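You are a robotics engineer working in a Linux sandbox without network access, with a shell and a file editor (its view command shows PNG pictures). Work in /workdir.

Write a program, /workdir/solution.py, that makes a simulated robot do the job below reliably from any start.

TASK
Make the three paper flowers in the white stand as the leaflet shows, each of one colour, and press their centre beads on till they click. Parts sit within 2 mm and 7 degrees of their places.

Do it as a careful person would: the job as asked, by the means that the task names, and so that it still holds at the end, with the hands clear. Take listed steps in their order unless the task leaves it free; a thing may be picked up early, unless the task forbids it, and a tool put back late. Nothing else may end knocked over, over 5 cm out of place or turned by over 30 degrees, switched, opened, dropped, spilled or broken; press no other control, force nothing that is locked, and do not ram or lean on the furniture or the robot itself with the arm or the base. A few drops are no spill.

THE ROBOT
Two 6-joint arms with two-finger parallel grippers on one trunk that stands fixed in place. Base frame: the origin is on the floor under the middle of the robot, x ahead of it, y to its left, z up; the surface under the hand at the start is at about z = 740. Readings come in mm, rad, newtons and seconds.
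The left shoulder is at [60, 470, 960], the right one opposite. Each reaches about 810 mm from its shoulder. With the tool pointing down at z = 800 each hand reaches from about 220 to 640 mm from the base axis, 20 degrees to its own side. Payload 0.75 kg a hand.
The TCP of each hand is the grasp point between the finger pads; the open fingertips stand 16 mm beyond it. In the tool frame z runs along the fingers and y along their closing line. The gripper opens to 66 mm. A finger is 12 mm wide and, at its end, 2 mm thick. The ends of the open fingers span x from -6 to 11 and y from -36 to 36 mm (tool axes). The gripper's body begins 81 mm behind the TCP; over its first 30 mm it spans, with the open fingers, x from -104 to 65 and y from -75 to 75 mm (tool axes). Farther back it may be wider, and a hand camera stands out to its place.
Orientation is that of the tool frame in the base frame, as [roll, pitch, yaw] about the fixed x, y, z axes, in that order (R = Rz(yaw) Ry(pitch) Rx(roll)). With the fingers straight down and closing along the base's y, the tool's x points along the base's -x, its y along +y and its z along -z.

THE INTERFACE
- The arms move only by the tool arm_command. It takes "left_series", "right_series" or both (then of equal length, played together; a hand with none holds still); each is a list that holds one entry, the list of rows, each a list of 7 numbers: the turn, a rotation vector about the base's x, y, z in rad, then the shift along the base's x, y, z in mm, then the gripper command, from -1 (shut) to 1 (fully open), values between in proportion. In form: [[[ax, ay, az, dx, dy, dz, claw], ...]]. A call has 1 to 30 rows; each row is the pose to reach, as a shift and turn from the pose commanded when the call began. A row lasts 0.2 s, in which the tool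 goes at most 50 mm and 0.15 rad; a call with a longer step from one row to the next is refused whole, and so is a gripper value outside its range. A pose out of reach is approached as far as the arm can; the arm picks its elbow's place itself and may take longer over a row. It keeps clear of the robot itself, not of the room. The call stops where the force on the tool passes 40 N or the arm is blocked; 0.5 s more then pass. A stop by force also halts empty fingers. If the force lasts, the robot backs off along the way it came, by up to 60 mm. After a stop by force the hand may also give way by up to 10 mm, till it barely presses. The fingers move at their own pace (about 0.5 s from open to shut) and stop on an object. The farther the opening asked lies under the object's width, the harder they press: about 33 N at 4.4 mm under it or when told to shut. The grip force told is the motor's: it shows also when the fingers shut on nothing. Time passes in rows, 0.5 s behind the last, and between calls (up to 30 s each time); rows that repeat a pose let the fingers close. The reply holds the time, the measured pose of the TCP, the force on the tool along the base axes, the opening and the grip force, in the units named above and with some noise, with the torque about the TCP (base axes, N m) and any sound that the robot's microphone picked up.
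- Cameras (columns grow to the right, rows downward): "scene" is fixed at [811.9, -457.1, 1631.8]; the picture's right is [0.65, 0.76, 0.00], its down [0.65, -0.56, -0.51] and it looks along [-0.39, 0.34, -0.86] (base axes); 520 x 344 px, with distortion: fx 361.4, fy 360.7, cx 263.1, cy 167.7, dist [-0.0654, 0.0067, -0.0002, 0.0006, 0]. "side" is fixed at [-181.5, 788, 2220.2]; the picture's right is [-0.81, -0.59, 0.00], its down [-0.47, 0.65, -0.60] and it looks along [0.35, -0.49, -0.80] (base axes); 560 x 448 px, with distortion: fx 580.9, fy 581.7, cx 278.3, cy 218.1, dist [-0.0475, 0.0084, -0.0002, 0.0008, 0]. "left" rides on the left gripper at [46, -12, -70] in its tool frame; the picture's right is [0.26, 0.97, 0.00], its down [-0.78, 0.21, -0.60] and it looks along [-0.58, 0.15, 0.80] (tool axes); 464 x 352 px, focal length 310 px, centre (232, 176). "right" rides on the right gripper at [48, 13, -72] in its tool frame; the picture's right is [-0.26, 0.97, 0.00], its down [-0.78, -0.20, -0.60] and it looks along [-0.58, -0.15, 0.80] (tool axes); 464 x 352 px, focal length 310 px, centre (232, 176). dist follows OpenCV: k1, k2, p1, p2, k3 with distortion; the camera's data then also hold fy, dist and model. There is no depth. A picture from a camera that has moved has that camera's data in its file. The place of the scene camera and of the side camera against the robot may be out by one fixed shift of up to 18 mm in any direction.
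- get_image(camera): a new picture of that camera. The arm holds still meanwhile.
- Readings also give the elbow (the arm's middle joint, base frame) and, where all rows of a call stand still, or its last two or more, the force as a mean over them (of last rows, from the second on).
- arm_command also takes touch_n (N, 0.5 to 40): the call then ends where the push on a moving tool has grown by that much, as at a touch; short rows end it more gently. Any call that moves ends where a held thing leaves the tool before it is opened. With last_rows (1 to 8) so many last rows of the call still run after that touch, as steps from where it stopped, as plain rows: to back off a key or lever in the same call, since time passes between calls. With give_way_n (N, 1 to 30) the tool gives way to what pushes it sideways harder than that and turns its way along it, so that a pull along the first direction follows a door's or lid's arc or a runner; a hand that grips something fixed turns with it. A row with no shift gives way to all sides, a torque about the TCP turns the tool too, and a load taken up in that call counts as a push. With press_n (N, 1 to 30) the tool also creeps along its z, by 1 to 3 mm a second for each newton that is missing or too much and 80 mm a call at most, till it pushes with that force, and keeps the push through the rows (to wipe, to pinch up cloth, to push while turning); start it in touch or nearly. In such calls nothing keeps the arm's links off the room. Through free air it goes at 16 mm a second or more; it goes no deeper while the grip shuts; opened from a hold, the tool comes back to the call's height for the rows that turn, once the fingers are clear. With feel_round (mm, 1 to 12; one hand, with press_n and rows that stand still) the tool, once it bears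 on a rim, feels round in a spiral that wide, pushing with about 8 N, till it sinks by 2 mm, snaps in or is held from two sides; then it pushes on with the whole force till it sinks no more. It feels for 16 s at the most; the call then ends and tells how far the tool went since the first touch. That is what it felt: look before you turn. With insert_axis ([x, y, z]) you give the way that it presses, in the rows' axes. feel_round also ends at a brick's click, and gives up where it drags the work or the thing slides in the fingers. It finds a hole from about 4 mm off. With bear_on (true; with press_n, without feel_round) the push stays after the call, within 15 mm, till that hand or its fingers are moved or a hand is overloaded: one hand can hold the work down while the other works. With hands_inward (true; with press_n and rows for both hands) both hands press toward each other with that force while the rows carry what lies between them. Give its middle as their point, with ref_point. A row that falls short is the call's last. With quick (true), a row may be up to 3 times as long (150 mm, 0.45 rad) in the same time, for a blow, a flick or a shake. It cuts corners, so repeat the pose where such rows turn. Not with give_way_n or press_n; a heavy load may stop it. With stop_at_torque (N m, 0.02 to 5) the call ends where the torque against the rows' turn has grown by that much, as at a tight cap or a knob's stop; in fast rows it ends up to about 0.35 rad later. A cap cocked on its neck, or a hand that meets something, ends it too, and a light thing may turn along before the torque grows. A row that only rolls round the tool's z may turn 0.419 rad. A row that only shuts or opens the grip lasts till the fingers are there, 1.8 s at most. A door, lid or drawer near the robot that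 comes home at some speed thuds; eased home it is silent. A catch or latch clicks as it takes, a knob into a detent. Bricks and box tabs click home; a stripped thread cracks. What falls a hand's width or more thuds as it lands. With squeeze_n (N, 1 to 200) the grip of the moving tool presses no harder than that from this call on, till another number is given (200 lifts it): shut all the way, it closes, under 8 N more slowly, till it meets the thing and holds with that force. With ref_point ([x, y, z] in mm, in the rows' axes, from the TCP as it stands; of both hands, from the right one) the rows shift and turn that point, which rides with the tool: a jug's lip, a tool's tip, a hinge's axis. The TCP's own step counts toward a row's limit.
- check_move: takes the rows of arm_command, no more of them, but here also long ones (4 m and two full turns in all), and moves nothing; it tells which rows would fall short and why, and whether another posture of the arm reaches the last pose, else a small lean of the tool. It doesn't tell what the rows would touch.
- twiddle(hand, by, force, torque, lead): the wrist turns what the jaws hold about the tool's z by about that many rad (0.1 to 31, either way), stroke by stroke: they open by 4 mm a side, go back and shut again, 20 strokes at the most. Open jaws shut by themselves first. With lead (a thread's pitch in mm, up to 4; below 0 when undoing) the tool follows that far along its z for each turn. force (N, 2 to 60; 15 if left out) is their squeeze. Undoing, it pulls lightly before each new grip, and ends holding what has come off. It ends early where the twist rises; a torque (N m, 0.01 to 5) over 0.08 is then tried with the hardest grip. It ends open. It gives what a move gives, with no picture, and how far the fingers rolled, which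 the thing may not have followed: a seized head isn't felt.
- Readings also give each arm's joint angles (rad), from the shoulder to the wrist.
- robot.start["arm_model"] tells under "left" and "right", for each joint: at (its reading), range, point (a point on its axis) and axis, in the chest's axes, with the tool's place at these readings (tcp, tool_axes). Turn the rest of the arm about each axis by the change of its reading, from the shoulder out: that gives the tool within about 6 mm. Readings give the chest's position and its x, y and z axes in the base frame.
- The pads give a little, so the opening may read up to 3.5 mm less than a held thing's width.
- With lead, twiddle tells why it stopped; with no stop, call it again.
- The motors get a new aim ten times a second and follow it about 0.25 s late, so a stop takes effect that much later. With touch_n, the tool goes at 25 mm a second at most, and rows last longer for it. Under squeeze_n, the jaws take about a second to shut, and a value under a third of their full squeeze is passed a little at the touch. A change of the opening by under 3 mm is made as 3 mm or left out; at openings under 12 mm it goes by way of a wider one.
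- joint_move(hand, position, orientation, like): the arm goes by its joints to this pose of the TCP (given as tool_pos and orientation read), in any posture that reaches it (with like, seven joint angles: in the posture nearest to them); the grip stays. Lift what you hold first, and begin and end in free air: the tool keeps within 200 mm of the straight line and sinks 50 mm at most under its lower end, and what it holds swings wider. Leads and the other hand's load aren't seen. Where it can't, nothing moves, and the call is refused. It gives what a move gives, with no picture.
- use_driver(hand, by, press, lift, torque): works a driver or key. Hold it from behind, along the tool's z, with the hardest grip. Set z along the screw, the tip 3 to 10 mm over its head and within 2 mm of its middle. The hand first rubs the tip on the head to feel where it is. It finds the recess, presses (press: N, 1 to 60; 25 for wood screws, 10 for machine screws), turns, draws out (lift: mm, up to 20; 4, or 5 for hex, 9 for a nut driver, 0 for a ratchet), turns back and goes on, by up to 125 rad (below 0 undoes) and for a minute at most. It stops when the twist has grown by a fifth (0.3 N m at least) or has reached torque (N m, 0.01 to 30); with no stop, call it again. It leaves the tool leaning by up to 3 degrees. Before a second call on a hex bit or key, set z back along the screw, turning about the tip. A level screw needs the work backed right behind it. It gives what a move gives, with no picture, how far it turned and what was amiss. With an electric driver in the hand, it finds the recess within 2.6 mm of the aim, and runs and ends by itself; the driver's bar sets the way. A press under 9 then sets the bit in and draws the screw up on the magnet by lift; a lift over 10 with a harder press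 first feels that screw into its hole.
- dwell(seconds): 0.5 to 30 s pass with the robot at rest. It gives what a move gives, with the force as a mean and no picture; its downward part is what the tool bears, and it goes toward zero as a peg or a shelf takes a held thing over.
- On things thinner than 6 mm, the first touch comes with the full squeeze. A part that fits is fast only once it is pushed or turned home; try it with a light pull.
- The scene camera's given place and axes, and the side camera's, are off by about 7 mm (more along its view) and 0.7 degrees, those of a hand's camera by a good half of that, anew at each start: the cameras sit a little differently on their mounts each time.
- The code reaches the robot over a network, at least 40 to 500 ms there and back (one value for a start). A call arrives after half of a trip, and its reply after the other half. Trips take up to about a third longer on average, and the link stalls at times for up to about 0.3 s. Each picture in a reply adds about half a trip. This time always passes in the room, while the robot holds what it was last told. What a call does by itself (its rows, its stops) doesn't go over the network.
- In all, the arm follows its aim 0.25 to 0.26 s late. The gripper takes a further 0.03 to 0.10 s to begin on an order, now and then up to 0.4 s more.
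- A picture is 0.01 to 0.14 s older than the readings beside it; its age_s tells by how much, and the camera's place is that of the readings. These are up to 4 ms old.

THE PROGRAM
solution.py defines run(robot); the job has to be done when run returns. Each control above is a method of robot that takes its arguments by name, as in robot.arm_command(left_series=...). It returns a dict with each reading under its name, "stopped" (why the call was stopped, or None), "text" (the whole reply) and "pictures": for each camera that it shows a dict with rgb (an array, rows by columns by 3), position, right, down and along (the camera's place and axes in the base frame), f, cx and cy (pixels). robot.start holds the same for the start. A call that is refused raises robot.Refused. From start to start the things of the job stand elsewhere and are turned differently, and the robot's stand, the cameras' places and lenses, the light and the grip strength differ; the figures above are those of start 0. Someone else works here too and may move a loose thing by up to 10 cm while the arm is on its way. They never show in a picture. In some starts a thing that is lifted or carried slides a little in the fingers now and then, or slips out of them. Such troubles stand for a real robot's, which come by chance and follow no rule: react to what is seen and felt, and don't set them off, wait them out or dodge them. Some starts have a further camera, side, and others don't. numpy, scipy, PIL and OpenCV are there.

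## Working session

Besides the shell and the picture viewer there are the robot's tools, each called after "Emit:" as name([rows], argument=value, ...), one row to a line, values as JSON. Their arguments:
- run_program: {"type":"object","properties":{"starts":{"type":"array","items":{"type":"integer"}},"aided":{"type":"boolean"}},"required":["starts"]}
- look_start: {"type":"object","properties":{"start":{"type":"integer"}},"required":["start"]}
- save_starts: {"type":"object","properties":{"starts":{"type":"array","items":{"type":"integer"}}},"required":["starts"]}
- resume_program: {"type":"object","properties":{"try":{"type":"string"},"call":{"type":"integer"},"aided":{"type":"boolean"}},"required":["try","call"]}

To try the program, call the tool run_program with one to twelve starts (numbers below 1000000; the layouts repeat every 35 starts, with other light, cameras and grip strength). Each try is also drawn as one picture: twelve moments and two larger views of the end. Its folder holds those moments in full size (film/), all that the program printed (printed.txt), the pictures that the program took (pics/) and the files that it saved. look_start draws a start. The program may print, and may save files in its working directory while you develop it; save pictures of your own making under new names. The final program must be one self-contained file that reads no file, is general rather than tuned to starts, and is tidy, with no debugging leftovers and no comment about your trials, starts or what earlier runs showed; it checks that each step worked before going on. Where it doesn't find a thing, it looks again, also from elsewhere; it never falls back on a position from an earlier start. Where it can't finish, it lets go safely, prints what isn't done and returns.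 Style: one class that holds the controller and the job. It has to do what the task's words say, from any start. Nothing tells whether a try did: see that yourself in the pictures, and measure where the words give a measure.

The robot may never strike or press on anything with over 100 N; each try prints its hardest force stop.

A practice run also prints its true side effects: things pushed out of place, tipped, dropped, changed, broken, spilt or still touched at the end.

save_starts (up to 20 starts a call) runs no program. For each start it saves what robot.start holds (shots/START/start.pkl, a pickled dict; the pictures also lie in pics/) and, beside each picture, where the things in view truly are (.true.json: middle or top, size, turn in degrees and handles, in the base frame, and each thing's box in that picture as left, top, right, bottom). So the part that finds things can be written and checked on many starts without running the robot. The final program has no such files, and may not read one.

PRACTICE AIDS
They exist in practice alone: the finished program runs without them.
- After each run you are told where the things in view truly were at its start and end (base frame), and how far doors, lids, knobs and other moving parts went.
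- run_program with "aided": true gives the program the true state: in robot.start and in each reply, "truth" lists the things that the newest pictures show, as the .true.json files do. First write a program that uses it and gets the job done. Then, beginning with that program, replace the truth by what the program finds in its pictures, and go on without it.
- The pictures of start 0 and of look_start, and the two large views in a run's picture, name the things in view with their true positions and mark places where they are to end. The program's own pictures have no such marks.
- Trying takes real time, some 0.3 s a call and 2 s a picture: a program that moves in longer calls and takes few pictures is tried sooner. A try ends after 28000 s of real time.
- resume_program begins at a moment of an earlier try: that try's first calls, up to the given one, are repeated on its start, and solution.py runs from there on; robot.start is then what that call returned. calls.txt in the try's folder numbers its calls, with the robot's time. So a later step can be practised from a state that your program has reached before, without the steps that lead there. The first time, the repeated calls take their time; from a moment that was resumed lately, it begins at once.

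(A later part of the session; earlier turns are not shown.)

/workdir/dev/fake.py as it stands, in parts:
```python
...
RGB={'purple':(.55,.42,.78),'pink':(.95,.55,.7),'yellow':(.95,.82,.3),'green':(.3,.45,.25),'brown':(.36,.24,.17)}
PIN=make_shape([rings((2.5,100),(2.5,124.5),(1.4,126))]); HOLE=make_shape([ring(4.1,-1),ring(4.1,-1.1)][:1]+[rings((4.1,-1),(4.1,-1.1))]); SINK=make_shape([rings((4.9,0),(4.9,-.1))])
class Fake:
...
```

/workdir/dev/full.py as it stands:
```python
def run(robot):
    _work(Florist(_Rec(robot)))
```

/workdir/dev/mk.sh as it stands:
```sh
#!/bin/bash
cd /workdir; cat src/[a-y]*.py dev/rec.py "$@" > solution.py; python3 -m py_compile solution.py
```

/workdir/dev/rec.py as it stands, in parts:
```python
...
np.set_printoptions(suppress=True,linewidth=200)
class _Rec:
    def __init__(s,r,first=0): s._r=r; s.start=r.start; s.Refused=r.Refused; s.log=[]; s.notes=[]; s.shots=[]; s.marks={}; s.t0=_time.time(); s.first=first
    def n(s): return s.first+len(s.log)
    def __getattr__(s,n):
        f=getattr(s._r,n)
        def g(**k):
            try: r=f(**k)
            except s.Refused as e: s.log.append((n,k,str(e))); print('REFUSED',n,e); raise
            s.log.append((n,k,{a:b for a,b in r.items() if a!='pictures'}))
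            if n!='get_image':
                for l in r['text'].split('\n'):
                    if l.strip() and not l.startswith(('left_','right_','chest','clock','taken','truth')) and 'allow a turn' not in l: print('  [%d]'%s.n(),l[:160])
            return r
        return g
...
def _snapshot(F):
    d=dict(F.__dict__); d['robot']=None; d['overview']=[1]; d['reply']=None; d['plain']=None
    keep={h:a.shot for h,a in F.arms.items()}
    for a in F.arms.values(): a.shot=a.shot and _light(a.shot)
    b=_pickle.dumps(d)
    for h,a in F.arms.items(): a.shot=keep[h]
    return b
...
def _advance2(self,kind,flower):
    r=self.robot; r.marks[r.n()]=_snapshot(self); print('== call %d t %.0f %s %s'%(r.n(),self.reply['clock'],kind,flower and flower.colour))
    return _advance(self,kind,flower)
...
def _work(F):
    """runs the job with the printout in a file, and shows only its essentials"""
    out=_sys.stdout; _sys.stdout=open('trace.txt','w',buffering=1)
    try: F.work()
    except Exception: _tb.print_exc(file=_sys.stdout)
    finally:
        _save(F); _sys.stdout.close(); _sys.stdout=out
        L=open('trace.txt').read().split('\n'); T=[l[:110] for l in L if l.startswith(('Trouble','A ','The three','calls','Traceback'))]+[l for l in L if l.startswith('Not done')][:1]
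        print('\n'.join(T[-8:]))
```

```bash
cd /workdir && sed -i 's/(2.5,124.5),(1.4,126)/(2.5,125.3),(1.8,126)/' dev/fake.py && (timeout 280 python3 dev/fake.py 0 1 0 > /tmp/f0.txt 2>&1 &  timeout 280 python3 dev/fake.py 8 1 0 > /tmp/f8.txt 2>&1; wait); tail -n 12 /tmp/f0.txt /tmp/f8.txt; grep -n "FAKE\|Trouble\|load stem\|Trace" runs/fake0/trace.txt | head -60 | cut -c1-150;  grep -n "FAKE\|Trouble\|load stem\|Trace" runs/fake8/trace.txt | head -40 | cut -c1-150
```

```text
==> /tmp/f0.txt <==
The three flowers are made.
calls 499 pics 124 clock 738.6000000000128 real s 54 cpu 53
placed 16

==> /tmp/f8.txt <==
The three flowers are made.
calls 558 pics 132 clock 922.4000000000362 real s 88 cpu 86
placed 16
22:   FAKE card [-0.1, 0.3, 4.4] tilt 0.4 az -82 yaw -180.0
35:load stem (array([1.1, 0. , 0.9]), array([-0.4, -0.8,  0. ])) 6
40:load stem (array([0.3, 0.2, 0.1]), array([ 0.1, -0.2, -0. ])) 6
50:load stem (array([-0.1,  0.2, -0. ]), array([ 0.1,  0.1, -0. ])) 6
55:load stem (array([ 0.8, -0.1,  0.2]), array([-0. , -0.5, -0. ])) 6
56:   FAKE on stem [-0.4, 0.6, 21.3] tilt 0.5 az -87 yaw 0.1
69:load stem (array([0.7, 0.3, 0.7]), array([-0.1, -0.8,  0. ])) 6
73:load stem (array([0., 0., 0.]), array([ 0., -0.,  0.])) 6
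83:load stem (array([ 0.5, -0. ,  0.2]), array([-0. , -0.3,  0. ])) 6
88:load stem (array([ 0.4, -0. ,  0.1]), array([-0. , -0.2,  0. ])) 6
89:   FAKE on stem [-0.8, -0.4, 21.0] tilt 0.7 az -63 yaw -44.9
102:load stem (array([ 0.5, -0.1,  1.1]), array([-0.3, -0.6,  0. ])) 6
107:load stem (array([0.7, 0.1, 0.2]), array([ 0.1, -0.5,  0. ])) 6
117:load stem (array([-0.1, -0. , -0. ]), array([-0.,  0., -0.])) 6
122:load stem (array([ 0.3, -0.1,  0.1]), array([-0. , -0.2, -0. ])) 6
123:   FAKE on stem [-0.6, 1.1, 3.2] tilt 0.9 az -90 yaw -29.5
160:   FAKE on collar [0.4, -0.2, 103.0] tilt 0.4 az -88 yaw 90.3
194:   FAKE on collar [-0.3, -0.5, 103.0] tilt 0.6 az 133 yaw -149.5
228:   FAKE on collar [-0.0, 0.2, 102.4] tilt 0.7 az -54 yaw -29.6
261:   FAKE on large [-0.1, 0.2, 110.8] tilt 0.1 az 22 yaw 0.2
295:   FAKE on large [0.3, 0.0, 111.9] tilt 0.2 az 106 yaw 0.2
329:   FAKE on large [-0.1, 0.2, 110.7] tilt 0.6 az -142 yaw -119.7
362:   FAKE on middle [0.2, 0.0, 117.6] tilt 0.7 az -119 yaw 30.3
395:   FAKE on middle [0.3, 0.2, 118.4] tilt 0.6 az 55 yaw -89.6
428:   FAKE on middle [-0.2, 0.1, 117.5] tilt 0.9 az 55 yaw -30.0
459:   FAKE on small [-0.1, 0.1, 121.2] tilt 0.8 az 48 yaw 179.9
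491:   FAKE on small [-0.3, 0.7, 121.7] tilt 0.4 az 20 yaw -179.7
523:   FAKE on small [0.0, -0.3, 121.2] tilt 0.2 az 32 yaw 120.0
557:   FAKE on bead [0.0, 0.2, 121.6] tilt 0.3 az -45 yaw 13.3
594:   FAKE on bead [-0.5, -0.7, 116.9] tilt 0.9 az 114 yaw -75.6
612:   FAKE fell bead [308.0, -188.2, 740.0] tilt 0.0 az 0 yaw -74.4 
646:   FAKE on bead [0.2, -0.2, 117.0] tilt 0.6 az -43 yaw -74.6
22:   FAKE card [0.4, -0.1, 4.8] tilt 0.2 az -42 yaw -180.0
35:load stem (array([ 0.5, -0.3,  1.3]), array([-0.6, -0.5,  0. ])) 6
40:load stem (array([0. , 0.1, 0. ]), array([ 0., -0.,  0.])) 6
50:load stem (array([0.6, 0. , 0.2]), array([ 0. , -0.4, -0. ])) 6
55:load stem (array([-0.2,  0.3, -0. ]), array([ 0.2,  0.1, -0. ])) 6
56:   FAKE on stem [-1.1, 0.6, 19.9] tilt 1.3 az -36 yaw 15.6
69:load stem (array([ 0.8, -0. ,  1.4]), array([-0.5, -0.7,  0. ])) 6
73:load stem (array([0., 0., 0.]), array([ 0., -0.,  0.])) 6
83:load stem (array([-0. ,  0.1, -0. ]), array([ 0.1,  0. , -0. ])) 6
88:load stem (array([ 0.4, -0.1,  0.2]), array([-0.1, -0.3,  0. ])) 6
89:   FAKE on stem [-0.5, 0.3, 20.4] tilt 1.1 az -50 yaw -14.7
102:load stem (array([1. , 0.6, 1.4]), array([ 0.8, -0.6, -0. ])) 6
107:load stem (array([0.1, 0. , 0.1]), array([ 0. , -0.1, -0. ])) 6
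117:load stem (array([0. , 0.2, 0. ]), array([ 0.1, -0. , -0. ])) 6
122:load stem (array([0. , 0.2, 0. ]), array([ 0.1, -0. , -0. ])) 6
123:   FAKE on stem [-0.9, 0.4, 2.4] tilt 1.4 az -39 yaw -164.5
160:   FAKE on collar [-0.1, 0.0, 102.7] tilt 0.4 az -91 yaw 29.5
195:   FAKE on collar [0.2, 0.0, 102.8] tilt 0.3 az -11 yaw -90.2
230:   FAKE on collar [0.3, -0.3, 102.9] tilt 0.6 az -20 yaw 29.7
262:   FAKE on large [-0.2, 0.1, 111.7] tilt 1.6 az 105 yaw 0.3
295:   FAKE on large [0.2, -0.1, 111.7] tilt 0.1 az -87 yaw -60.3
328:   FAKE on large [-0.4, 0.1, 111.2] tilt 0.4 az 49 yaw -59.5
362:   FAKE on middle [-0.0, 0.0, 119.3] tilt 0.5 az 138 yaw 150.2
395:   FAKE on middle [-0.1, 0.4, 116.9] tilt 0.7 az -57 yaw -149.9
428:   FAKE on middle [-0.4, 0.3, 117.4] tilt 1.0 az 99 yaw -29.7
460:   FAKE on small [-0.9, -0.0, 121.3] tilt 0.8 az 129 yaw -119.4
492:   FAKE on small [-0.3, 0.1, 121.0] tilt 0.4 az -76 yaw 179.9
524:   FAKE on small [0.6, -0.3, 121.0] tilt 0.6 az 120 yaw 0.1
543:   FAKE fell bead [427.8, 39.9, 740.0] tilt 0.0 az 0 yaw 14.8 
579:   FAKE on bead [-0.3, 0.0, 121.6] tilt 0.6 az 15 yaw -75.3
580:   FAKE touch -2.6 at [523.74  51.82 871.8    2.  ] [516.9, 39.7, 884.3] tilt 30.3 az -6 yaw -5.7
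581:   FAKE touch -2.5 at [523.74  51.82 871.8    2.  ] [517.0, 39.7, 884.5] tilt 30.4 az -6 yaw -5.6
600:   FAKE fell bead [320.0, -164.1, 740.0] tilt 0.0 az 0 yaw -59.4 
636:   FAKE on bead [-0.1, 0.1, 116.9] tilt 0.8 az 166 yaw -29.2
637:   FAKE touch -2.5 at [ 475.1  -105.83  871.8     2.  ] [466.7, -94.6, 885.0] tilt 30.5 az 10 yaw 8.9
656:   FAKE fell bead [320.1, -163.8, 740.0] tilt 0.0 az 0 yaw -59.6 
692:   FAKE on bead [-0.2, -0.5, 120.9] tilt 0.6 az -44 yaw -29.4
```

```bash
cd /workdir && python3 - <<'E'
s=open('dev/rec.py').read()
s=s.replace("    r=self.robot; r.marks[r.n()]=_snapshot(self);","    if self.reply['clock']>_LIMIT: raise TimeoutError('dev limit')\n    r=self.robot; r.marks[r.n()]=_snapshot(self);").replace("class _Rec:","_LIMIT=1650\nclass _Rec:")
s=s.replace("print('\\n'.join(T[-8:]))","print('\\n'.join(T[-5:]))")
open('dev/rec.py','w').write(s)
E
dev/mk.sh dev/full.py && rm -rf src_old3 && cp -r src src_old3
```

```text
(no output)
```

Emit:
run_program(starts=[0,2,3,4,5,6,7,9,10,11,12,26])

```text
start 0: the program ran to its end; ended at 1289 s after 651 calls; force stops 0; side effects: none; picture: runs/026_start0/film.png
truly, at the start (base frame, mm): white flower stand middle [457.0, -30.0, 763.0], turned -87.0 degrees; moss card middle [382.0, -300.0, 757.0], turned -90.0 degrees; flower stem middle [585.0, -385.0, 811.0], turned -90.0 degrees; leaf collar middle [693.0, -280.0, 744.0], turned -164.0 degrees; large petal cup middle [471.0, 254.0, 754.0], turned 89.0 degrees; middle petal cup middle [413.0, 342.0, 754.0], turned -77.0 degrees; small petal cup middle [631.0, 329.0, 754.0], turned 91.0 degrees; flower stem middle [515.0, -385.0, 811.0], turned -90.0 degrees; leaf collar middle [515.0, -300.0, 752.0], turned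 -90.0 degrees; large petal cup middle [610.0, 73.0, 746.0], turned 174.0 degrees; middle petal cup middle [458.0, 143.0, 754.0], turned -44.0 degrees; small petal cup middle [408.0, 260.0, 754.0], turned -49.0 degrees; flower stem middle [445.0, -385.0, 811.0], turned -90.0 degrees; leaf collar middle [502.0, -227.0, 752.0], turned 176.0 degrees; large petal cup middle [377.0, 130.0, 751.0], turned 54.0 degrees; middle petal cup middle [584.0, 249.0, 754.0], turned -55.0 degrees
truly, at the end (base frame, mm): white flower stand middle [456.0, -30.0, 763.0], turned -86.0 degrees; moss card middle [457.0, -29.0, 785.0], turned 94.0 degrees; flower stem middle [456.0, -30.0, 829.0], turned -26.0 degrees; leaf collar middle [693.0, -280.0, 744.0], turned -164.0 degrees; large petal cup middle [452.0, 40.0, 861.0], turned -86.0 degrees; middle petal cup middle [452.0, 39.0, 864.0], turned 64.0 degrees; small petal cup middle [451.0, 40.0, 867.0], turned 33.0 degrees; flower stem middle [461.0, -100.0, 811.0], turned -41.0 degrees; leaf collar middle [452.0, 41.0, 852.0], turned 64.0 degrees; large petal cup middle [610.0, 73.0, 746.0], turned 174.0 degrees; middle petal cup middle [458.0, 143.0, 754.0], turned -44.0 degrees; small petal cup middle [408.0, 260.0, 754.0], turned -49.0 degrees; flower stem middle [452.0, 40.0, 811.0], turned 4.0 degrees; leaf collar middle [339.0, 43.0, 744.0], turned 31.0 degrees; large petal cup middle [377.0, 130.0, 751.0], turned 54.0 degrees; middle petal cup middle [583.0, 249.0, 754.0], turned -55.0 degrees
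Trouble: the fingers don't get round the bead.
Trouble: the fingers don't get round the bead.
Trouble: the fingers don't get round the bead.
calls 651 pics 150 clock 1288.7 real s 2720 cpu 129
Not done: the collar of the purple flower.

start 2: the program ran to its end; ended at 941 s after 594 calls; force stops 0; side effects: fl stem1 is still touched; picture: runs/026_start2/film.png
truly, at the start (base frame, mm): white flower stand middle [378.0, -76.0, 763.0], turned 171.0 degrees; moss card middle [332.0, -350.0, 757.0], turned -90.0 degrees; flower stem middle [535.0, -435.0, 811.0], turned -90.0 degrees; leaf collar middle [665.0, -347.0, 744.0], turned -15.0 degrees; large petal cup middle [480.0, 98.0, 754.0], turned -105.0 degrees; middle petal cup middle [305.0, 300.0, 754.0], turned -21.0 degrees; small petal cup middle [574.0, 51.0, 746.0], turned 31.0 degrees; flower stem middle [465.0, -435.0, 811.0], turned -90.0 degrees; leaf collar middle [546.0, -165.0, 744.0], turned -177.0 degrees; large petal cup middle [528.0, 282.0, 754.0], turned -79.0 degrees; middle petal cup middle [338.0, 130.0, 755.0], turned 53.0 degrees; small petal cup middle [352.0, 200.0, 754.0], turned -45.0 degrees; flower stem middle [395.0, -435.0, 811.0], turned -90.0 degrees; leaf collar middle [395.0, -350.0, 752.0], turned -90.0 degrees; large petal cup middle [320.0, 33.0, 746.0], turned 115.0 degrees; middle petal cup middle [528.0, 200.0, 754.0], turned -51.0 degrees
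truly, at the end (base frame, mm): white flower stand middle [378.0, -76.0, 763.0], turned 171.0 degrees; moss card middle [379.0, -76.0, 785.0], turned -10.0 degrees; flower stem middle [535.0, -435.0, 811.0], turned -90.0 degrees; leaf collar middle [665.0, -347.0, 744.0], turned -15.0 degrees; large petal cup middle [480.0, 98.0, 754.0], turned -105.0 degrees; middle petal cup middle [305.0, 300.0, 754.0], turned -21.0 degrees; small petal cup middle [574.0, 51.0, 746.0], turned 31.0 degrees; flower stem middle [311.0, -63.0, 854.0], turned 145.0 degrees; leaf collar middle [546.0, -165.0, 744.0], turned -177.0 degrees; large petal cup middle [528.0, 282.0, 754.0], turned -79.0 degrees; middle petal cup middle [338.0, 130.0, 755.0], turned 53.0 degrees; small petal cup middle [352.0, 200.0, 754.0], turned -45.0 degrees; flower stem middle [378.0, -76.0, 829.0], turned -24.0 degrees; leaf collar middle [395.0, -350.0, 752.0], turned -90.0 degrees; large petal cup middle [320.0, 33.0, 746.0], turned 115.0 degrees; middle petal cup middle [528.0, 200.0, 754.0], turned -51.0 degrees
Trouble: the stem missed its hole.
Trouble: the stem missed its hole.
Trouble: the stem missed its hole.
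calls 594 pics 107 clock 940.4 real s 2245 cpu 163
Not done: the stem of the pink flower.

start 3: the program ran to its end; ended at 1160 s after 662 calls; force stops 0; side effects: fl bead1 is still touched; fl small2 is still touched; picture: runs/026_start3/film.png
truly, at the start (base frame, mm): white flower stand middle [483.0, 3.0, 763.0], turned 164.0 degrees; moss card middle [352.0, -304.0, 757.0], turned -90.0 degrees; flower stem middle [554.0, -389.0, 811.0], turned -90.0 degrees; leaf collar middle [588.0, -332.0, 752.0], turned 25.0 degrees; large petal cup middle [490.0, 250.0, 754.0], turned -90.0 degrees; middle petal cup middle [402.0, 332.0, 754.0], turned -73.0 degrees; small petal cup middle [706.0, 290.0, 746.0], turned 87.0 degrees; flower stem middle [484.0, -389.0, 811.0], turned -90.0 degrees; leaf collar middle [369.0, -133.0, 744.0], turned -156.0 degrees; large petal cup middle [629.0, 334.0, 754.0], turned 78.0 degrees; middle petal cup middle [490.0, 168.0, 754.0], turned -62.0 degrees; small petal cup middle [402.0, 250.0, 754.0], turned -45.0 degrees; flower stem middle [414.0, -389.0, 811.0], turned -90.0 degrees; leaf collar middle [477.0, -285.0, 752.0], turned -17.0 degrees; large petal cup middle [402.0, 168.0, 754.0], turned -68.0 degrees; middle petal cup middle [578.0, 250.0, 754.0], turned -51.0 degrees
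truly, at the end (base frame, mm): white flower stand middle [483.0, 3.0, 763.0], turned 164.0 degrees; moss card middle [482.0, 2.0, 785.0], turned -16.0 degrees; flower stem middle [415.0, 23.0, 811.0], turned -48.0 degrees; leaf collar middle [543.0, -19.0, 852.0], turned 136.0 degrees; large petal cup middle [490.0, 250.0, 754.0], turned -90.0 degrees; middle petal cup middle [402.0, 332.0, 754.0], turned -73.0 degrees; small petal cup middle [706.0, 290.0, 746.0], turned 87.0 degrees; flower stem middle [546.0, -18.0, 811.0], turned -12.0 degrees; leaf collar middle [369.0, -133.0, 744.0], turned -156.0 degrees; large petal cup middle [629.0, 334.0, 754.0], turned 78.0 degrees; middle petal cup middle [490.0, 168.0, 754.0], turned -62.0 degrees; small petal cup middle [402.0, 250.0, 754.0], turned -45.0 degrees; flower stem middle [344.0, -57.0, 746.0], turned -110.0 degrees; leaf collar middle [477.0, -285.0, 752.0], turned -17.0 degrees; large petal cup middle [542.0, -20.0, 861.0], turned -137.0 degrees; middle petal cup middle [542.0, -20.0, 864.0], turned -47.0 degrees
Trouble: row 1 steps farther than a row can; nothing moved.
Trouble: row 1 steps farther than a row can; nothing moved.
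Trouble: row 1 steps farther than a row can; nothing moved.
calls 662 pics 126 clock 1158.0 real s 2757 cpu 156
Not done: the stem of the pink flower.

start 4: the program ran to its end; ended at 222 s after 94 calls; force stops 0; side effects: none; picture: runs/026_start4/film.png
truly, at the start (base frame, mm): white flower stand middle [470.0, 41.0, 763.0], turned 156.0 degrees; moss card middle [382.0, -250.0, 757.0], turned -90.0 degrees; flower stem middle [585.0, -335.0, 811.0], turned -90.0 degrees; leaf collar middle [607.0, -127.0, 752.0], turned -15.0 degrees; large petal cup middle [490.0, 300.0, 754.0], turned -90.0 degrees; middle petal cup middle [353.0, 384.0, 754.0], turned -121.0 degrees; small petal cup middle [636.0, 158.0, 746.0], turned 110.0 degrees; flower stem middle [515.0, -335.0, 811.0], turned -90.0 degrees; leaf collar middle [515.0, -250.0, 752.0], turned -90.0 degrees; large petal cup middle [737.0, 345.0, 746.0], turned 153.0 degrees; middle petal cup middle [490.0, 218.0, 754.0], turned -62.0 degrees; small petal cup middle [402.0, 300.0, 754.0], turned -45.0 degrees; flower stem middle [445.0, -335.0, 811.0], turned -90.0 degrees; leaf collar middle [445.0, -250.0, 752.0], turned -90.0 degrees; large petal cup middle [389.0, 235.0, 755.0], turned 4.0 degrees; middle petal cup middle [578.0, 300.0, 754.0], turned -51.0 degrees
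truly, at the end (base frame, mm): white flower stand middle [470.0, 41.0, 763.0], turned 156.0 degrees; moss card middle [382.0, -250.0, 757.0], turned -90.0 degrees; flower stem middle [585.0, -335.0, 811.0], turned -90.0 degrees; leaf collar middle [607.0, -127.0, 752.0], turned -15.0 degrees; large petal cup middle [490.0, 300.0, 754.0], turned -90.0 degrees; middle petal cup middle [353.0, 384.0, 754.0], turned -121.0 degrees; small petal cup middle [636.0, 158.0, 746.0], turned 110.0 degrees; flower stem middle [515.0, -335.0, 811.0], turned -90.0 degrees; leaf collar middle [515.0, -250.0, 752.0], turned -90.0 degrees; large petal cup middle [737.0, 345.0, 746.0], turned 153.0 degrees; middle petal cup middle [490.0, 218.0, 754.0], turned -62.0 degrees; small petal cup middle [402.0, 300.0, 754.0], turned -45.0 degrees; flower stem middle [445.0, -335.0, 811.0], turned -90.0 degrees; leaf collar middle [445.0, -250.0, 752.0], turned -90.0 degrees; large petal cup middle [389.0, 235.0, 755.0], turned 4.0 degrees; middle petal cup middle [578.0, 300.0, 754.0], turned -51.0 degrees
Trouble: no grasp is found for a green card.
Trouble: no grasp is found for a green card.
Trouble: no grasp is found for a green card.
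calls 94 pics 36 clock 221.5 real s 583 cpu 95
Not done: the card.

start 5: the program ran to its end; ended at 1576 s after 701 calls; force stops 0; side effects: none; picture: runs/026_start5/film.png
truly, at the start (base frame, mm): white flower stand middle [483.0, -32.0, 763.0], turned -5.0 degrees; moss card middle [332.0, -300.0, 757.0], turned -90.0 degrees; flower stem middle [535.0, -385.0, 811.0], turned -90.0 degrees; leaf collar middle [584.0, -180.0, 750.0], turned 69.0 degrees; large petal cup middle [440.0, 250.0, 754.0], turned -90.0 degrees; middle petal cup middle [574.0, 350.0, 754.0], turned 54.0 degrees; small petal cup middle [545.0, 75.0, 746.0], turned -175.0 degrees; flower stem middle [465.0, -385.0, 811.0], turned -90.0 degrees; leaf collar middle [465.0, -300.0, 752.0], turned -90.0 degrees; large petal cup middle [735.0, 286.0, 746.0], turned -178.0 degrees; middle petal cup middle [452.0, 142.0, 754.0], turned -63.0 degrees; small petal cup middle [352.0, 250.0, 754.0], turned -45.0 degrees; flower stem middle [395.0, -385.0, 811.0], turned -90.0 degrees; leaf collar middle [461.0, -159.0, 745.0], turned 42.0 degrees; large petal cup middle [317.0, 173.0, 754.0], turned -40.0 degrees; middle petal cup middle [528.0, 250.0, 754.0], turned -51.0 degrees
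truly, at the end (base frame, mm): white flower stand middle [483.0, -32.0, 763.0], turned -5.0 degrees; moss card middle [484.0, -32.0, 785.0], turned -6.0 degrees; flower stem middle [483.0, -32.0, 829.0], turned 84.0 degrees; leaf collar middle [482.0, -32.0, 870.0], turned 144.0 degrees; large petal cup middle [413.0, -25.0, 861.0], turned -6.0 degrees; middle petal cup middle [431.0, 448.0, 746.0], turned -29.0 degrees; small petal cup middle [545.0, 75.0, 746.0], turned -175.0 degrees; flower stem middle [553.0, -39.0, 811.0], turned 69.0 degrees; leaf collar middle [553.0, -38.0, 852.0], turned 144.0 degrees; large petal cup middle [483.0, -32.0, 879.0], turned 114.0 degrees; middle petal cup middle [452.0, 142.0, 754.0], turned -63.0 degrees; small petal cup middle [352.0, 250.0, 754.0], turned -45.0 degrees; flower stem middle [413.0, -26.0, 811.0], turned -21.0 degrees; leaf collar middle [413.0, -26.0, 852.0], turned -36.0 degrees; large petal cup middle [553.0, -39.0, 861.0], turned -65.0 degrees; middle petal cup middle [528.0, 250.0, 754.0], turned -51.0 degrees
Trouble: the stand isn't seen.
Trouble: the stand isn't seen.
Trouble: the stand isn't seen.
calls 701 pics 200 clock 1575.4 real s 3917 cpu 141
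Not done: the middle cup of the pink flower.

start 6: the program ran to its end; ended at 567 s after 340 calls; force stops 0; side effects: none; picture: runs/026_start6/film.png
truly, at the start (base frame, mm): white flower stand middle [433.0, 22.0, 763.0], turned -88.0 degrees; moss card middle [332.0, -250.0, 757.0], turned -90.0 degrees; flower stem middle [535.0, -335.0, 811.0], turned -90.0 degrees; leaf collar middle [551.0, -81.0, 744.0], turned -90.0 degrees; large petal cup middle [423.0, 368.0, 754.0], turned 162.0 degrees; middle petal cup middle [327.0, 409.0, 754.0], turned 171.0 degrees; small petal cup middle [572.0, 133.0, 746.0], turned 156.0 degrees; flower stem middle [465.0, -335.0, 811.0], turned -90.0 degrees; leaf collar middle [465.0, -250.0, 752.0], turned -90.0 degrees; large petal cup middle [642.0, 325.0, 746.0], turned 107.0 degrees; middle petal cup middle [300.0, 220.0, 754.0], turned 161.0 degrees; small petal cup middle [348.0, 310.0, 754.0], turned -47.0 degrees; flower stem middle [395.0, -335.0, 811.0], turned -90.0 degrees; leaf collar middle [333.0, -56.0, 744.0], turned 62.0 degrees; large petal cup middle [320.0, 110.0, 746.0], turned 19.0 degrees; middle petal cup middle [524.0, 306.0, 754.0], turned -53.0 degrees
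truly, at the end (base frame, mm): white flower stand middle [433.0, 22.0, 763.0], turned -88.0 degrees; moss card middle [434.0, 23.0, 785.0], turned 92.0 degrees; flower stem middle [433.0, 22.0, 829.0], turned -14.0 degrees; leaf collar middle [434.0, -47.0, 852.0], turned -58.0 degrees; large petal cup middle [431.0, 93.0, 861.0], turned 91.0 degrees; middle petal cup middle [327.0, 409.0, 754.0], turned 171.0 degrees; small petal cup middle [572.0, 133.0, 746.0], turned 156.0 degrees; flower stem middle [435.0, -48.0, 811.0], turned -43.0 degrees; leaf collar middle [432.0, 22.0, 870.0], turned 2.0 degrees; large petal cup middle [642.0, 325.0, 746.0], turned 107.0 degrees; middle petal cup middle [300.0, 220.0, 754.0], turned 161.0 degrees; small petal cup middle [348.0, 310.0, 754.0], turned -47.0 degrees; flower stem middle [431.0, 92.0, 811.0], turned 1.0 degrees; leaf collar middle [432.0, 93.0, 852.0], turned 62.0 degrees; large petal cup middle [320.0, 110.0, 746.0], turned 19.0 degrees; middle petal cup middle [524.0, 306.0, 754.0], turned -53.0 degrees
Trouble: row 1 steps farther than a row can; nothing moved.
Trouble: row 1 steps farther than a row can; nothing moved.
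Trouble: row 1 steps farther than a row can; nothing moved.
calls 340 pics 75 clock 563.1 real s 1348 cpu 82
Not done: the large cup of the purple flower.

start 7: the program ran to its end; ended at 1671 s after 870 calls; force stops 2, the hardest at 44 N; side effects: fl bead1 is still touched; picture: runs/026_start7/film.png
truly, at the start (base frame, mm): white flower stand middle [415.0, -24.0, 763.0], turned -158.0 degrees; moss card middle [382.0, -300.0, 757.0], turned -90.0 degrees; flower stem middle [585.0, -385.0, 811.0], turned -90.0 degrees; leaf collar middle [749.0, -329.0, 744.0], turned -81.0 degrees; large petal cup middle [499.0, 250.0, 754.0], turned -87.0 degrees; middle petal cup middle [381.0, 349.0, 754.0], turned -139.0 degrees; small petal cup middle [613.0, 192.0, 754.0], turned 103.0 degrees; flower stem middle [515.0, -385.0, 811.0], turned -90.0 degrees; leaf collar middle [515.0, -300.0, 752.0], turned -90.0 degrees; large petal cup middle [582.0, 337.0, 754.0], turned -76.0 degrees; middle petal cup middle [498.0, 132.0, 754.0], turned -66.0 degrees; small petal cup middle [411.0, 245.0, 754.0], turned -42.0 degrees; flower stem middle [445.0, -385.0, 811.0], turned -90.0 degrees; leaf collar middle [462.0, -207.0, 752.0], turned 67.0 degrees; large petal cup middle [354.0, 134.0, 749.0], turned 89.0 degrees; middle petal cup middle [587.0, 255.0, 754.0], turned -48.0 degrees
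truly, at the end (base frame, mm): white flower stand middle [415.0, -25.0, 763.0], turned -159.0 degrees; moss card middle [416.0, -25.0, 785.0], turned 21.0 degrees; flower stem middle [416.0, -25.0, 829.0], turned 83.0 degrees; leaf collar middle [415.0, -25.0, 870.0], turned -5.0 degrees; large petal cup middle [481.0, 2.0, 861.0], turned -26.0 degrees; middle petal cup middle [481.0, 2.0, 864.0], turned 82.0 degrees; small petal cup middle [481.0, 1.0, 867.0], turned 79.0 degrees; flower stem middle [350.0, -51.0, 811.0], turned -37.0 degrees; leaf collar middle [481.0, 2.0, 852.0], turned 0.0 degrees; large petal cup middle [416.0, -24.0, 879.0], turned -37.0 degrees; middle petal cup middle [415.0, -25.0, 882.0], turned -76.0 degrees; small petal cup middle [416.0, -24.0, 885.0], turned 141.0 degrees; flower stem middle [481.0, 1.0, 811.0], turned -24.0 degrees; leaf collar middle [351.0, -51.0, 852.0], turned 52.0 degrees; large petal cup middle [350.0, -50.0, 861.0], turned 142.0 degrees; middle petal cup middle [351.0, -50.0, 864.0], turned -69.0 degrees
Trouble: the stand isn't seen.
Trouble: the right arm stopped (stopped in row 2 (right hand): the force on the tool passed its limit at 44 N 
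Trouble: the right arm stopped (stopped in row 2 (right hand): the force on the tool passed its limit at 44 N 
Traceback (most recent call last):
calls 870 pics 188 clock 1671.2 real s 4174 cpu 159

start 9: the program ran to its end; ended at 1063 s after 596 calls; force stops 0; side effects: none; picture: runs/026_start9/film.png
truly, at the start (base frame, mm): white flower stand middle [428.0, -23.0, 763.0], turned 175.0 degrees; moss card middle [382.0, -300.0, 757.0], turned -90.0 degrees; flower stem middle [585.0, -385.0, 811.0], turned -90.0 degrees; leaf collar middle [754.0, -302.0, 744.0], turned -107.0 degrees; large petal cup middle [370.0, 154.0, 754.0], turned -143.0 degrees; middle petal cup middle [340.0, 354.0, 749.0], turned -147.0 degrees; small petal cup middle [684.0, 266.0, 746.0], turned -21.0 degrees; flower stem middle [515.0, -385.0, 811.0], turned -90.0 degrees; leaf collar middle [515.0, -300.0, 752.0], turned -90.0 degrees; large petal cup middle [578.0, 332.0, 754.0], turned -79.0 degrees; middle petal cup middle [355.0, 72.0, 746.0], turned 171.0 degrees; small petal cup middle [402.0, 250.0, 754.0], turned -45.0 degrees; flower stem middle [445.0, -385.0, 811.0], turned -90.0 degrees; leaf collar middle [455.0, -141.0, 744.0], turned 137.0 degrees; large petal cup middle [619.0, 67.0, 746.0], turned 107.0 degrees; middle petal cup middle [578.0, 250.0, 754.0], turned -51.0 degrees
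truly, at the end (base frame, mm): white flower stand middle [428.0, -23.0, 763.0], turned 175.0 degrees; moss card middle [429.0, -23.0, 785.0], turned -5.0 degrees; flower stem middle [428.0, -23.0, 829.0], turned -66.0 degrees; leaf collar middle [748.0, -306.0, 744.0], turned -108.0 degrees; large petal cup middle [358.0, -17.0, 861.0], turned -64.0 degrees; middle petal cup middle [359.0, -18.0, 864.0], turned -94.0 degrees; small petal cup middle [358.0, -18.0, 867.0], turned -64.0 degrees; flower stem middle [498.0, -29.0, 811.0], turned 86.0 degrees; leaf collar middle [359.0, -17.0, 852.0], turned 145.0 degrees; large petal cup middle [578.0, 332.0, 754.0], turned -79.0 degrees; middle petal cup middle [355.0, 72.0, 746.0], turned 171.0 degrees; small petal cup middle [402.0, 250.0, 754.0], turned -45.0 degrees; flower stem middle [358.0, -18.0, 811.0], turned -34.0 degrees; leaf collar middle [533.0, -133.0, 744.0], turned 147.0 degrees; large petal cup middle [619.0, 67.0, 746.0], turned 107.0 degrees; middle petal cup middle [578.0, 250.0, 754.0], turned -51.0 degrees
Trouble: the fingers don't get round the bead.
Trouble: the fingers don't get round the bead.
Trouble: the fingers don't get round the bead.
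calls 596 pics 134 clock 1063.5 real s 2307 cpu 160
Not done: the collar of the purple flower.

start 10: the program ran to its end; ended at 1007 s after 534 calls; force stops 0; side effects: none; picture: runs/026_start10/film.png
truly, at the start (base frame, mm): white flower stand middle [481.0, 64.0, 763.0], turned 66.0 degrees; moss card middle [332.0, -200.0, 757.0], turned -90.0 degrees; flower stem middle [535.0, -285.0, 811.0], turned -90.0 degrees; leaf collar middle [578.0, -213.0, 752.0], turned 120.0 degrees; large petal cup middle [440.0, 350.0, 754.0], turned -90.0 degrees; middle petal cup middle [316.0, 424.0, 754.0], turned 124.0 degrees; small petal cup middle [530.0, 228.0, 754.0], turned 173.0 degrees; flower stem middle [465.0, -285.0, 811.0], turned -90.0 degrees; leaf collar middle [488.0, -193.0, 752.0], turned -94.0 degrees; large petal cup middle [592.0, 439.0, 749.0], turned 178.0 degrees; middle petal cup middle [304.0, 156.0, 746.0], turned 111.0 degrees; small petal cup middle [352.0, 350.0, 754.0], turned -45.0 degrees; flower stem middle [395.0, -285.0, 811.0], turned -90.0 degrees; leaf collar middle [395.0, -200.0, 752.0], turned -90.0 degrees; large petal cup middle [419.0, 266.0, 755.0], turned 116.0 degrees; middle petal cup middle [528.0, 350.0, 754.0], turned -51.0 degrees
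truly, at the end (base frame, mm): white flower stand middle [481.0, 64.0, 763.0], turned 66.0 degrees; moss card middle [482.0, 64.0, 785.0], turned 66.0 degrees; flower stem middle [535.0, -285.0, 811.0], turned -90.0 degrees; leaf collar middle [584.0, -168.0, 750.0], turned 93.0 degrees; large petal cup middle [440.0, 350.0, 754.0], turned -90.0 degrees; middle petal cup middle [316.0, 424.0, 754.0], turned 124.0 degrees; small petal cup middle [530.0, 228.0, 754.0], turned 173.0 degrees; flower stem middle [481.0, 64.0, 829.0], turned -41.0 degrees; leaf collar middle [488.0, -193.0, 752.0], turned -94.0 degrees; large petal cup middle [592.0, 439.0, 749.0], turned 178.0 degrees; middle petal cup middle [304.0, 156.0, 746.0], turned 111.0 degrees; small petal cup middle [352.0, 350.0, 754.0], turned -45.0 degrees; flower stem middle [453.0, 0.0, 811.0], turned -21.0 degrees; leaf collar middle [332.0, 67.0, 744.0], turned -29.0 degrees; large petal cup middle [419.0, 266.0, 755.0], turned 116.0 degrees; middle petal cup middle [528.0, 350.0, 754.0], turned -51.0 degrees
Trouble: row 1 steps farther than a row can; nothing moved.
Trouble: row 1 steps farther than a row can; nothing moved.
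Trouble: row 1 steps farther than a row can; nothing moved.
calls 534 pics 94 clock 1005.8 real s 2415 cpu 153
Not done: the stem of the pink flower.

start 11: the program ran to its end; ended at 694 s after 414 calls; force stops 0; side effects: none; picture: runs/026_start11/film.png
truly, at the start (base frame, mm): white flower stand middle [412.0, 3.0, 763.0], turned -172.0 degrees; moss card middle [339.0, -253.0, 757.0], turned -89.0 degrees; flower stem middle [543.0, -335.0, 811.0], turned -89.0 degrees; leaf collar middle [581.0, -249.0, 752.0], turned -158.0 degrees; large petal cup middle [440.0, 300.0, 754.0], turned -90.0 degrees; middle petal cup middle [331.0, 412.0, 754.0], turned 55.0 degrees; small petal cup middle [563.0, 390.0, 754.0], turned -5.0 degrees; flower stem middle [473.0, -336.0, 811.0], turned -89.0 degrees; leaf collar middle [458.0, -238.0, 752.0], turned -137.0 degrees; large petal cup middle [621.0, 253.0, 746.0], turned 164.0 degrees; middle petal cup middle [413.0, 239.0, 754.0], turned 177.0 degrees; small petal cup middle [352.0, 300.0, 754.0], turned -45.0 degrees; flower stem middle [403.0, -337.0, 811.0], turned -89.0 degrees; leaf collar middle [456.0, -120.0, 749.0], turned -179.0 degrees; large petal cup middle [337.0, 215.0, 755.0], turned -77.0 degrees; middle petal cup middle [528.0, 300.0, 754.0], turned -51.0 degrees
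truly, at the end (base frame, mm): white flower stand middle [412.0, 3.0, 763.0], turned -172.0 degrees; moss card middle [431.0, 57.0, 763.0], turned 8.0 degrees; flower stem middle [543.0, -335.0, 811.0], turned -89.0 degrees; leaf collar middle [581.0, -249.0, 752.0], turned -158.0 degrees; large petal cup middle [440.0, 300.0, 754.0], turned -90.0 degrees; middle petal cup middle [331.0, 412.0, 754.0], turned 55.0 degrees; small petal cup middle [563.0, 390.0, 754.0], turned -5.0 degrees; flower stem middle [473.0, -336.0, 811.0], turned -89.0 degrees; leaf collar middle [458.0, -238.0, 752.0], turned -137.0 degrees; large petal cup middle [621.0, 253.0, 746.0], turned 164.0 degrees; middle petal cup middle [413.0, 239.0, 754.0], turned 177.0 degrees; small petal cup middle [352.0, 300.0, 754.0], turned -45.0 degrees; flower stem middle [403.0, -337.0, 811.0], turned -89.0 degrees; leaf collar middle [456.0, -120.0, 749.0], turned -179.0 degrees; large petal cup middle [337.0, 215.0, 755.0], turned -77.0 degrees; middle petal cup middle [528.0, 300.0, 754.0], turned -51.0 degrees
Trouble: a green card isn't seen.
Trouble: a green card isn't seen.
Trouble: a green card isn't seen.
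calls 414 pics 184 clock 693.8 real s 1412 cpu 108
Not done: the card.

start 12: the program ran to its end; ended at 657 s after 357 calls; force stops 0; side effects: none; picture: runs/026_start12/film.png
truly, at the start (base frame, mm): white flower stand middle [436.0, -79.0, 763.0], turned 43.0 degrees; moss card middle [332.0, -350.0, 757.0], turned -90.0 degrees; flower stem middle [535.0, -435.0, 811.0], turned -90.0 degrees; leaf collar middle [715.0, -424.0, 744.0], turned 82.0 degrees; large petal cup middle [448.0, 204.0, 754.0], turned -89.0 degrees; middle petal cup middle [319.0, 309.0, 754.0], turned 133.0 degrees; small petal cup middle [680.0, 240.0, 746.0], turned -97.0 degrees; flower stem middle [465.0, -435.0, 811.0], turned -90.0 degrees; leaf collar middle [587.0, -158.0, 744.0], turned -20.0 degrees; large petal cup middle [535.0, 287.0, 754.0], turned -78.0 degrees; middle petal cup middle [463.0, 91.0, 754.0], turned 13.0 degrees; small petal cup middle [360.0, 203.0, 754.0], turned -44.0 degrees; flower stem middle [395.0, -435.0, 811.0], turned -90.0 degrees; leaf collar middle [395.0, -350.0, 752.0], turned -90.0 degrees; large petal cup middle [323.0, 112.0, 754.0], turned 36.0 degrees; middle petal cup middle [536.0, 205.0, 754.0], turned -50.0 degrees
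truly, at the end (base frame, mm): white flower stand middle [436.0, -79.0, 763.0], turned 43.0 degrees; moss card middle [436.0, -80.0, 785.0], turned -137.0 degrees; flower stem middle [384.0, -127.0, 811.0], turned -45.0 degrees; leaf collar middle [435.0, -79.0, 870.0], turned 73.0 degrees; large petal cup middle [488.0, -32.0, 861.0], turned -17.0 degrees; middle petal cup middle [319.0, 309.0, 754.0], turned 133.0 degrees; small petal cup middle [680.0, 240.0, 746.0], turned -97.0 degrees; flower stem middle [436.0, -79.0, 829.0], turned -76.0 degrees; leaf collar middle [385.0, -128.0, 852.0], turned -48.0 degrees; large petal cup middle [535.0, 287.0, 754.0], turned -78.0 degrees; middle petal cup middle [463.0, 91.0, 754.0], turned 13.0 degrees; small petal cup middle [360.0, 203.0, 754.0], turned -44.0 degrees; flower stem middle [487.0, -32.0, 811.0], turned -78.0 degrees; large petal cup middle [323.0, 112.0, 754.0], turned 36.0 degrees; middle petal cup middle [536.0, 205.0, 754.0], turned -50.0 degrees; small petal cup middle [447.0, 286.0, 754.0], turned -33.0 degrees
Trouble: row 1 steps farther than a row can; nothing moved.
Trouble: row 1 steps farther than a row can; nothing moved.
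Trouble: row 1 steps farther than a row can; nothing moved.
calls 357 pics 81 clock 650.8 real s 1469 cpu 98
Not done: the large cup of the purple flower.

start 26: the program ran to its end; ended at 559 s after 327 calls; force stops 0; side effects: none; picture: runs/026_start26/film.png
truly, at the start (base frame, mm): white flower stand middle [422.0, 105.0, 763.0], turned -177.0 degrees; moss card middle [374.0, -203.0, 757.0], turned -89.0 degrees; flower stem middle [578.0, -286.0, 811.0], turned -89.0 degrees; leaf collar middle [606.0, -201.0, 752.0], turned 112.0 degrees; large petal cup middle [493.0, 353.0, 754.0], turned -93.0 degrees; middle petal cup middle [387.0, 466.0, 754.0], turned -100.0 degrees; small petal cup middle [626.0, 247.0, 754.0], turned 173.0 degrees; flower stem middle [508.0, -287.0, 811.0], turned -89.0 degrees; leaf collar middle [507.0, -202.0, 752.0], turned -89.0 degrees; large petal cup middle [599.0, 172.0, 746.0], turned -158.0 degrees; middle petal cup middle [528.0, 280.0, 754.0], turned -84.0 degrees; small petal cup middle [406.0, 358.0, 754.0], turned -48.0 degrees; flower stem middle [438.0, -288.0, 811.0], turned -89.0 degrees; leaf collar middle [437.0, -203.0, 752.0], turned -89.0 degrees; large petal cup middle [369.0, 228.0, 752.0], turned 19.0 degrees; middle petal cup middle [581.0, 349.0, 754.0], turned -54.0 degrees
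truly, at the end (base frame, mm): white flower stand middle [422.0, 105.0, 763.0], turned -177.0 degrees; moss card middle [423.0, 105.0, 785.0], turned 3.0 degrees; flower stem middle [423.0, 105.0, 829.0], turned 75.0 degrees; leaf collar middle [353.0, 100.0, 852.0], turned 155.0 degrees; large petal cup middle [493.0, 353.0, 754.0], turned -93.0 degrees; middle petal cup middle [387.0, 466.0, 754.0], turned -100.0 degrees; small petal cup middle [626.0, 247.0, 754.0], turned 173.0 degrees; flower stem middle [352.0, 100.0, 811.0], turned -26.0 degrees; leaf collar middle [327.0, -21.0, 744.0], turned 87.0 degrees; large petal cup middle [599.0, 172.0, 746.0], turned -158.0 degrees; middle petal cup middle [528.0, 280.0, 754.0], turned -84.0 degrees; small petal cup middle [406.0, 358.0, 754.0], turned -48.0 degrees; flower stem middle [492.0, 108.0, 811.0], turned 18.0 degrees; leaf collar middle [492.0, 109.0, 852.0], turned 93.0 degrees; large petal cup middle [369.0, 228.0, 752.0], turned 19.0 degrees; middle petal cup middle [581.0, 349.0, 754.0], turned -54.0 degrees
Trouble: row 1 steps farther than a row can; nothing moved.
Trouble: row 1 steps farther than a row can; nothing moved.
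Trouble: row 1 steps farther than a row can; nothing moved.
calls 327 pics 69 clock 555.7 real s 1286 cpu 82
Not done: the collar of the yellow flower.
```

```bash
cd /workdir && ls && wc -l src/*.py dev/*.py && ls runs | tail -30
```

```text
__pycache__
dev
pics
runs
shots
solution.py
src
src_old1
src_old2
src_old3
start0
states
view
   184 src/a_geometry.py
   236 src/b_shapes.py
   214 src/c1_vision.py
   419 src/c2_find.py
    43 src/d_head.py
   148 src/e_calib.py
   215 src/f_move.py
   173 src/g_stock.py
   154 src/h_plan.py
   266 src/i_skills.py
   231 src/j_job.py
     4 src/z_run.py
    76 dev/base.py
    37 dev/base2.py
    32 dev/cal1.py
    44 dev/cal2.py
    44 dev/cal3.py
    12 dev/e1.py
    24 dev/e10.py
    26 dev/e11.py
    28 dev/e12.py
    22 dev/e13.py
    31 dev/e14.py
    28 dev/e15.py
    35 dev/e2.py
    26 dev/e3.py
    23 dev/e4.py
    14 dev/e5.py
    37 dev/e6.py
    17 dev/e7.py
     9 dev/e8.py
    26 dev/e9.py
     8 dev/ed.py
    80 dev/fake.py
     2 dev/full.py
     7 dev/gl.py
    33 dev/kin.py
    16 dev/lay.py
     9 dev/lg.py
    13 dev/mont.py
    36 dev/off.py
    16 dev/plot.py
    67 dev/rec.py
    12 dev/rect.py
    44 dev/shape.py
     8 dev/show.py
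    11 dev/sum.py
    26 dev/t1.py
    15 dev/t10.py
    15 dev/t11.py
    15 dev/t12.py
    11 dev/t13.py
    23 dev/t14.py
    14 dev/t15.py
    20 dev/t16.py
     5 dev/t17.py
    17 dev/t18.py
     8 dev/t19.py
    34 dev/t2.py
     6 dev/t20.py
    15 dev/t21.py
    26 dev/t22.py
    20 dev/t23.py
    19 dev/t24.py
    40 dev/t25.py
    23 dev/t26.py
    13 dev/t27.py
    29 dev/t3.py
    10 dev/t30.py
     8 dev/t31.py
    12 dev/t32.py
     7 dev/t33.py
    15 dev/t4.py
    19 dev/t5.py
     9 dev/t6.py
    16 dev/t7.py
    13 dev/t8.py
    13 dev/t9.py
     8 dev/up.py
    72 dev/views.py
    71 dev/vis0.py
    18 dev/z1.py
    14 dev/z2.py
    16 dev/z3.py
    14 dev/z4.py
    20 dev/z5.py
    10 dev/z6.py
     8 dev/z7.py
    15 dev/z8.py
    21 dev/z9.py
  4043 total
023_start0
024_start0
024_start1
024_start26
024_start8
025_start0
025_start1
025_start14
025_start26
025_start3
025_start33
025_start5
025_start8
026_start0
026_start10
026_start11
026_start12
026_start2
026_start26
026_start3
026_start4
026_start5
026_start6
026_start7
026_start9
fake0
fake13
fake18
fake26
fake8
```

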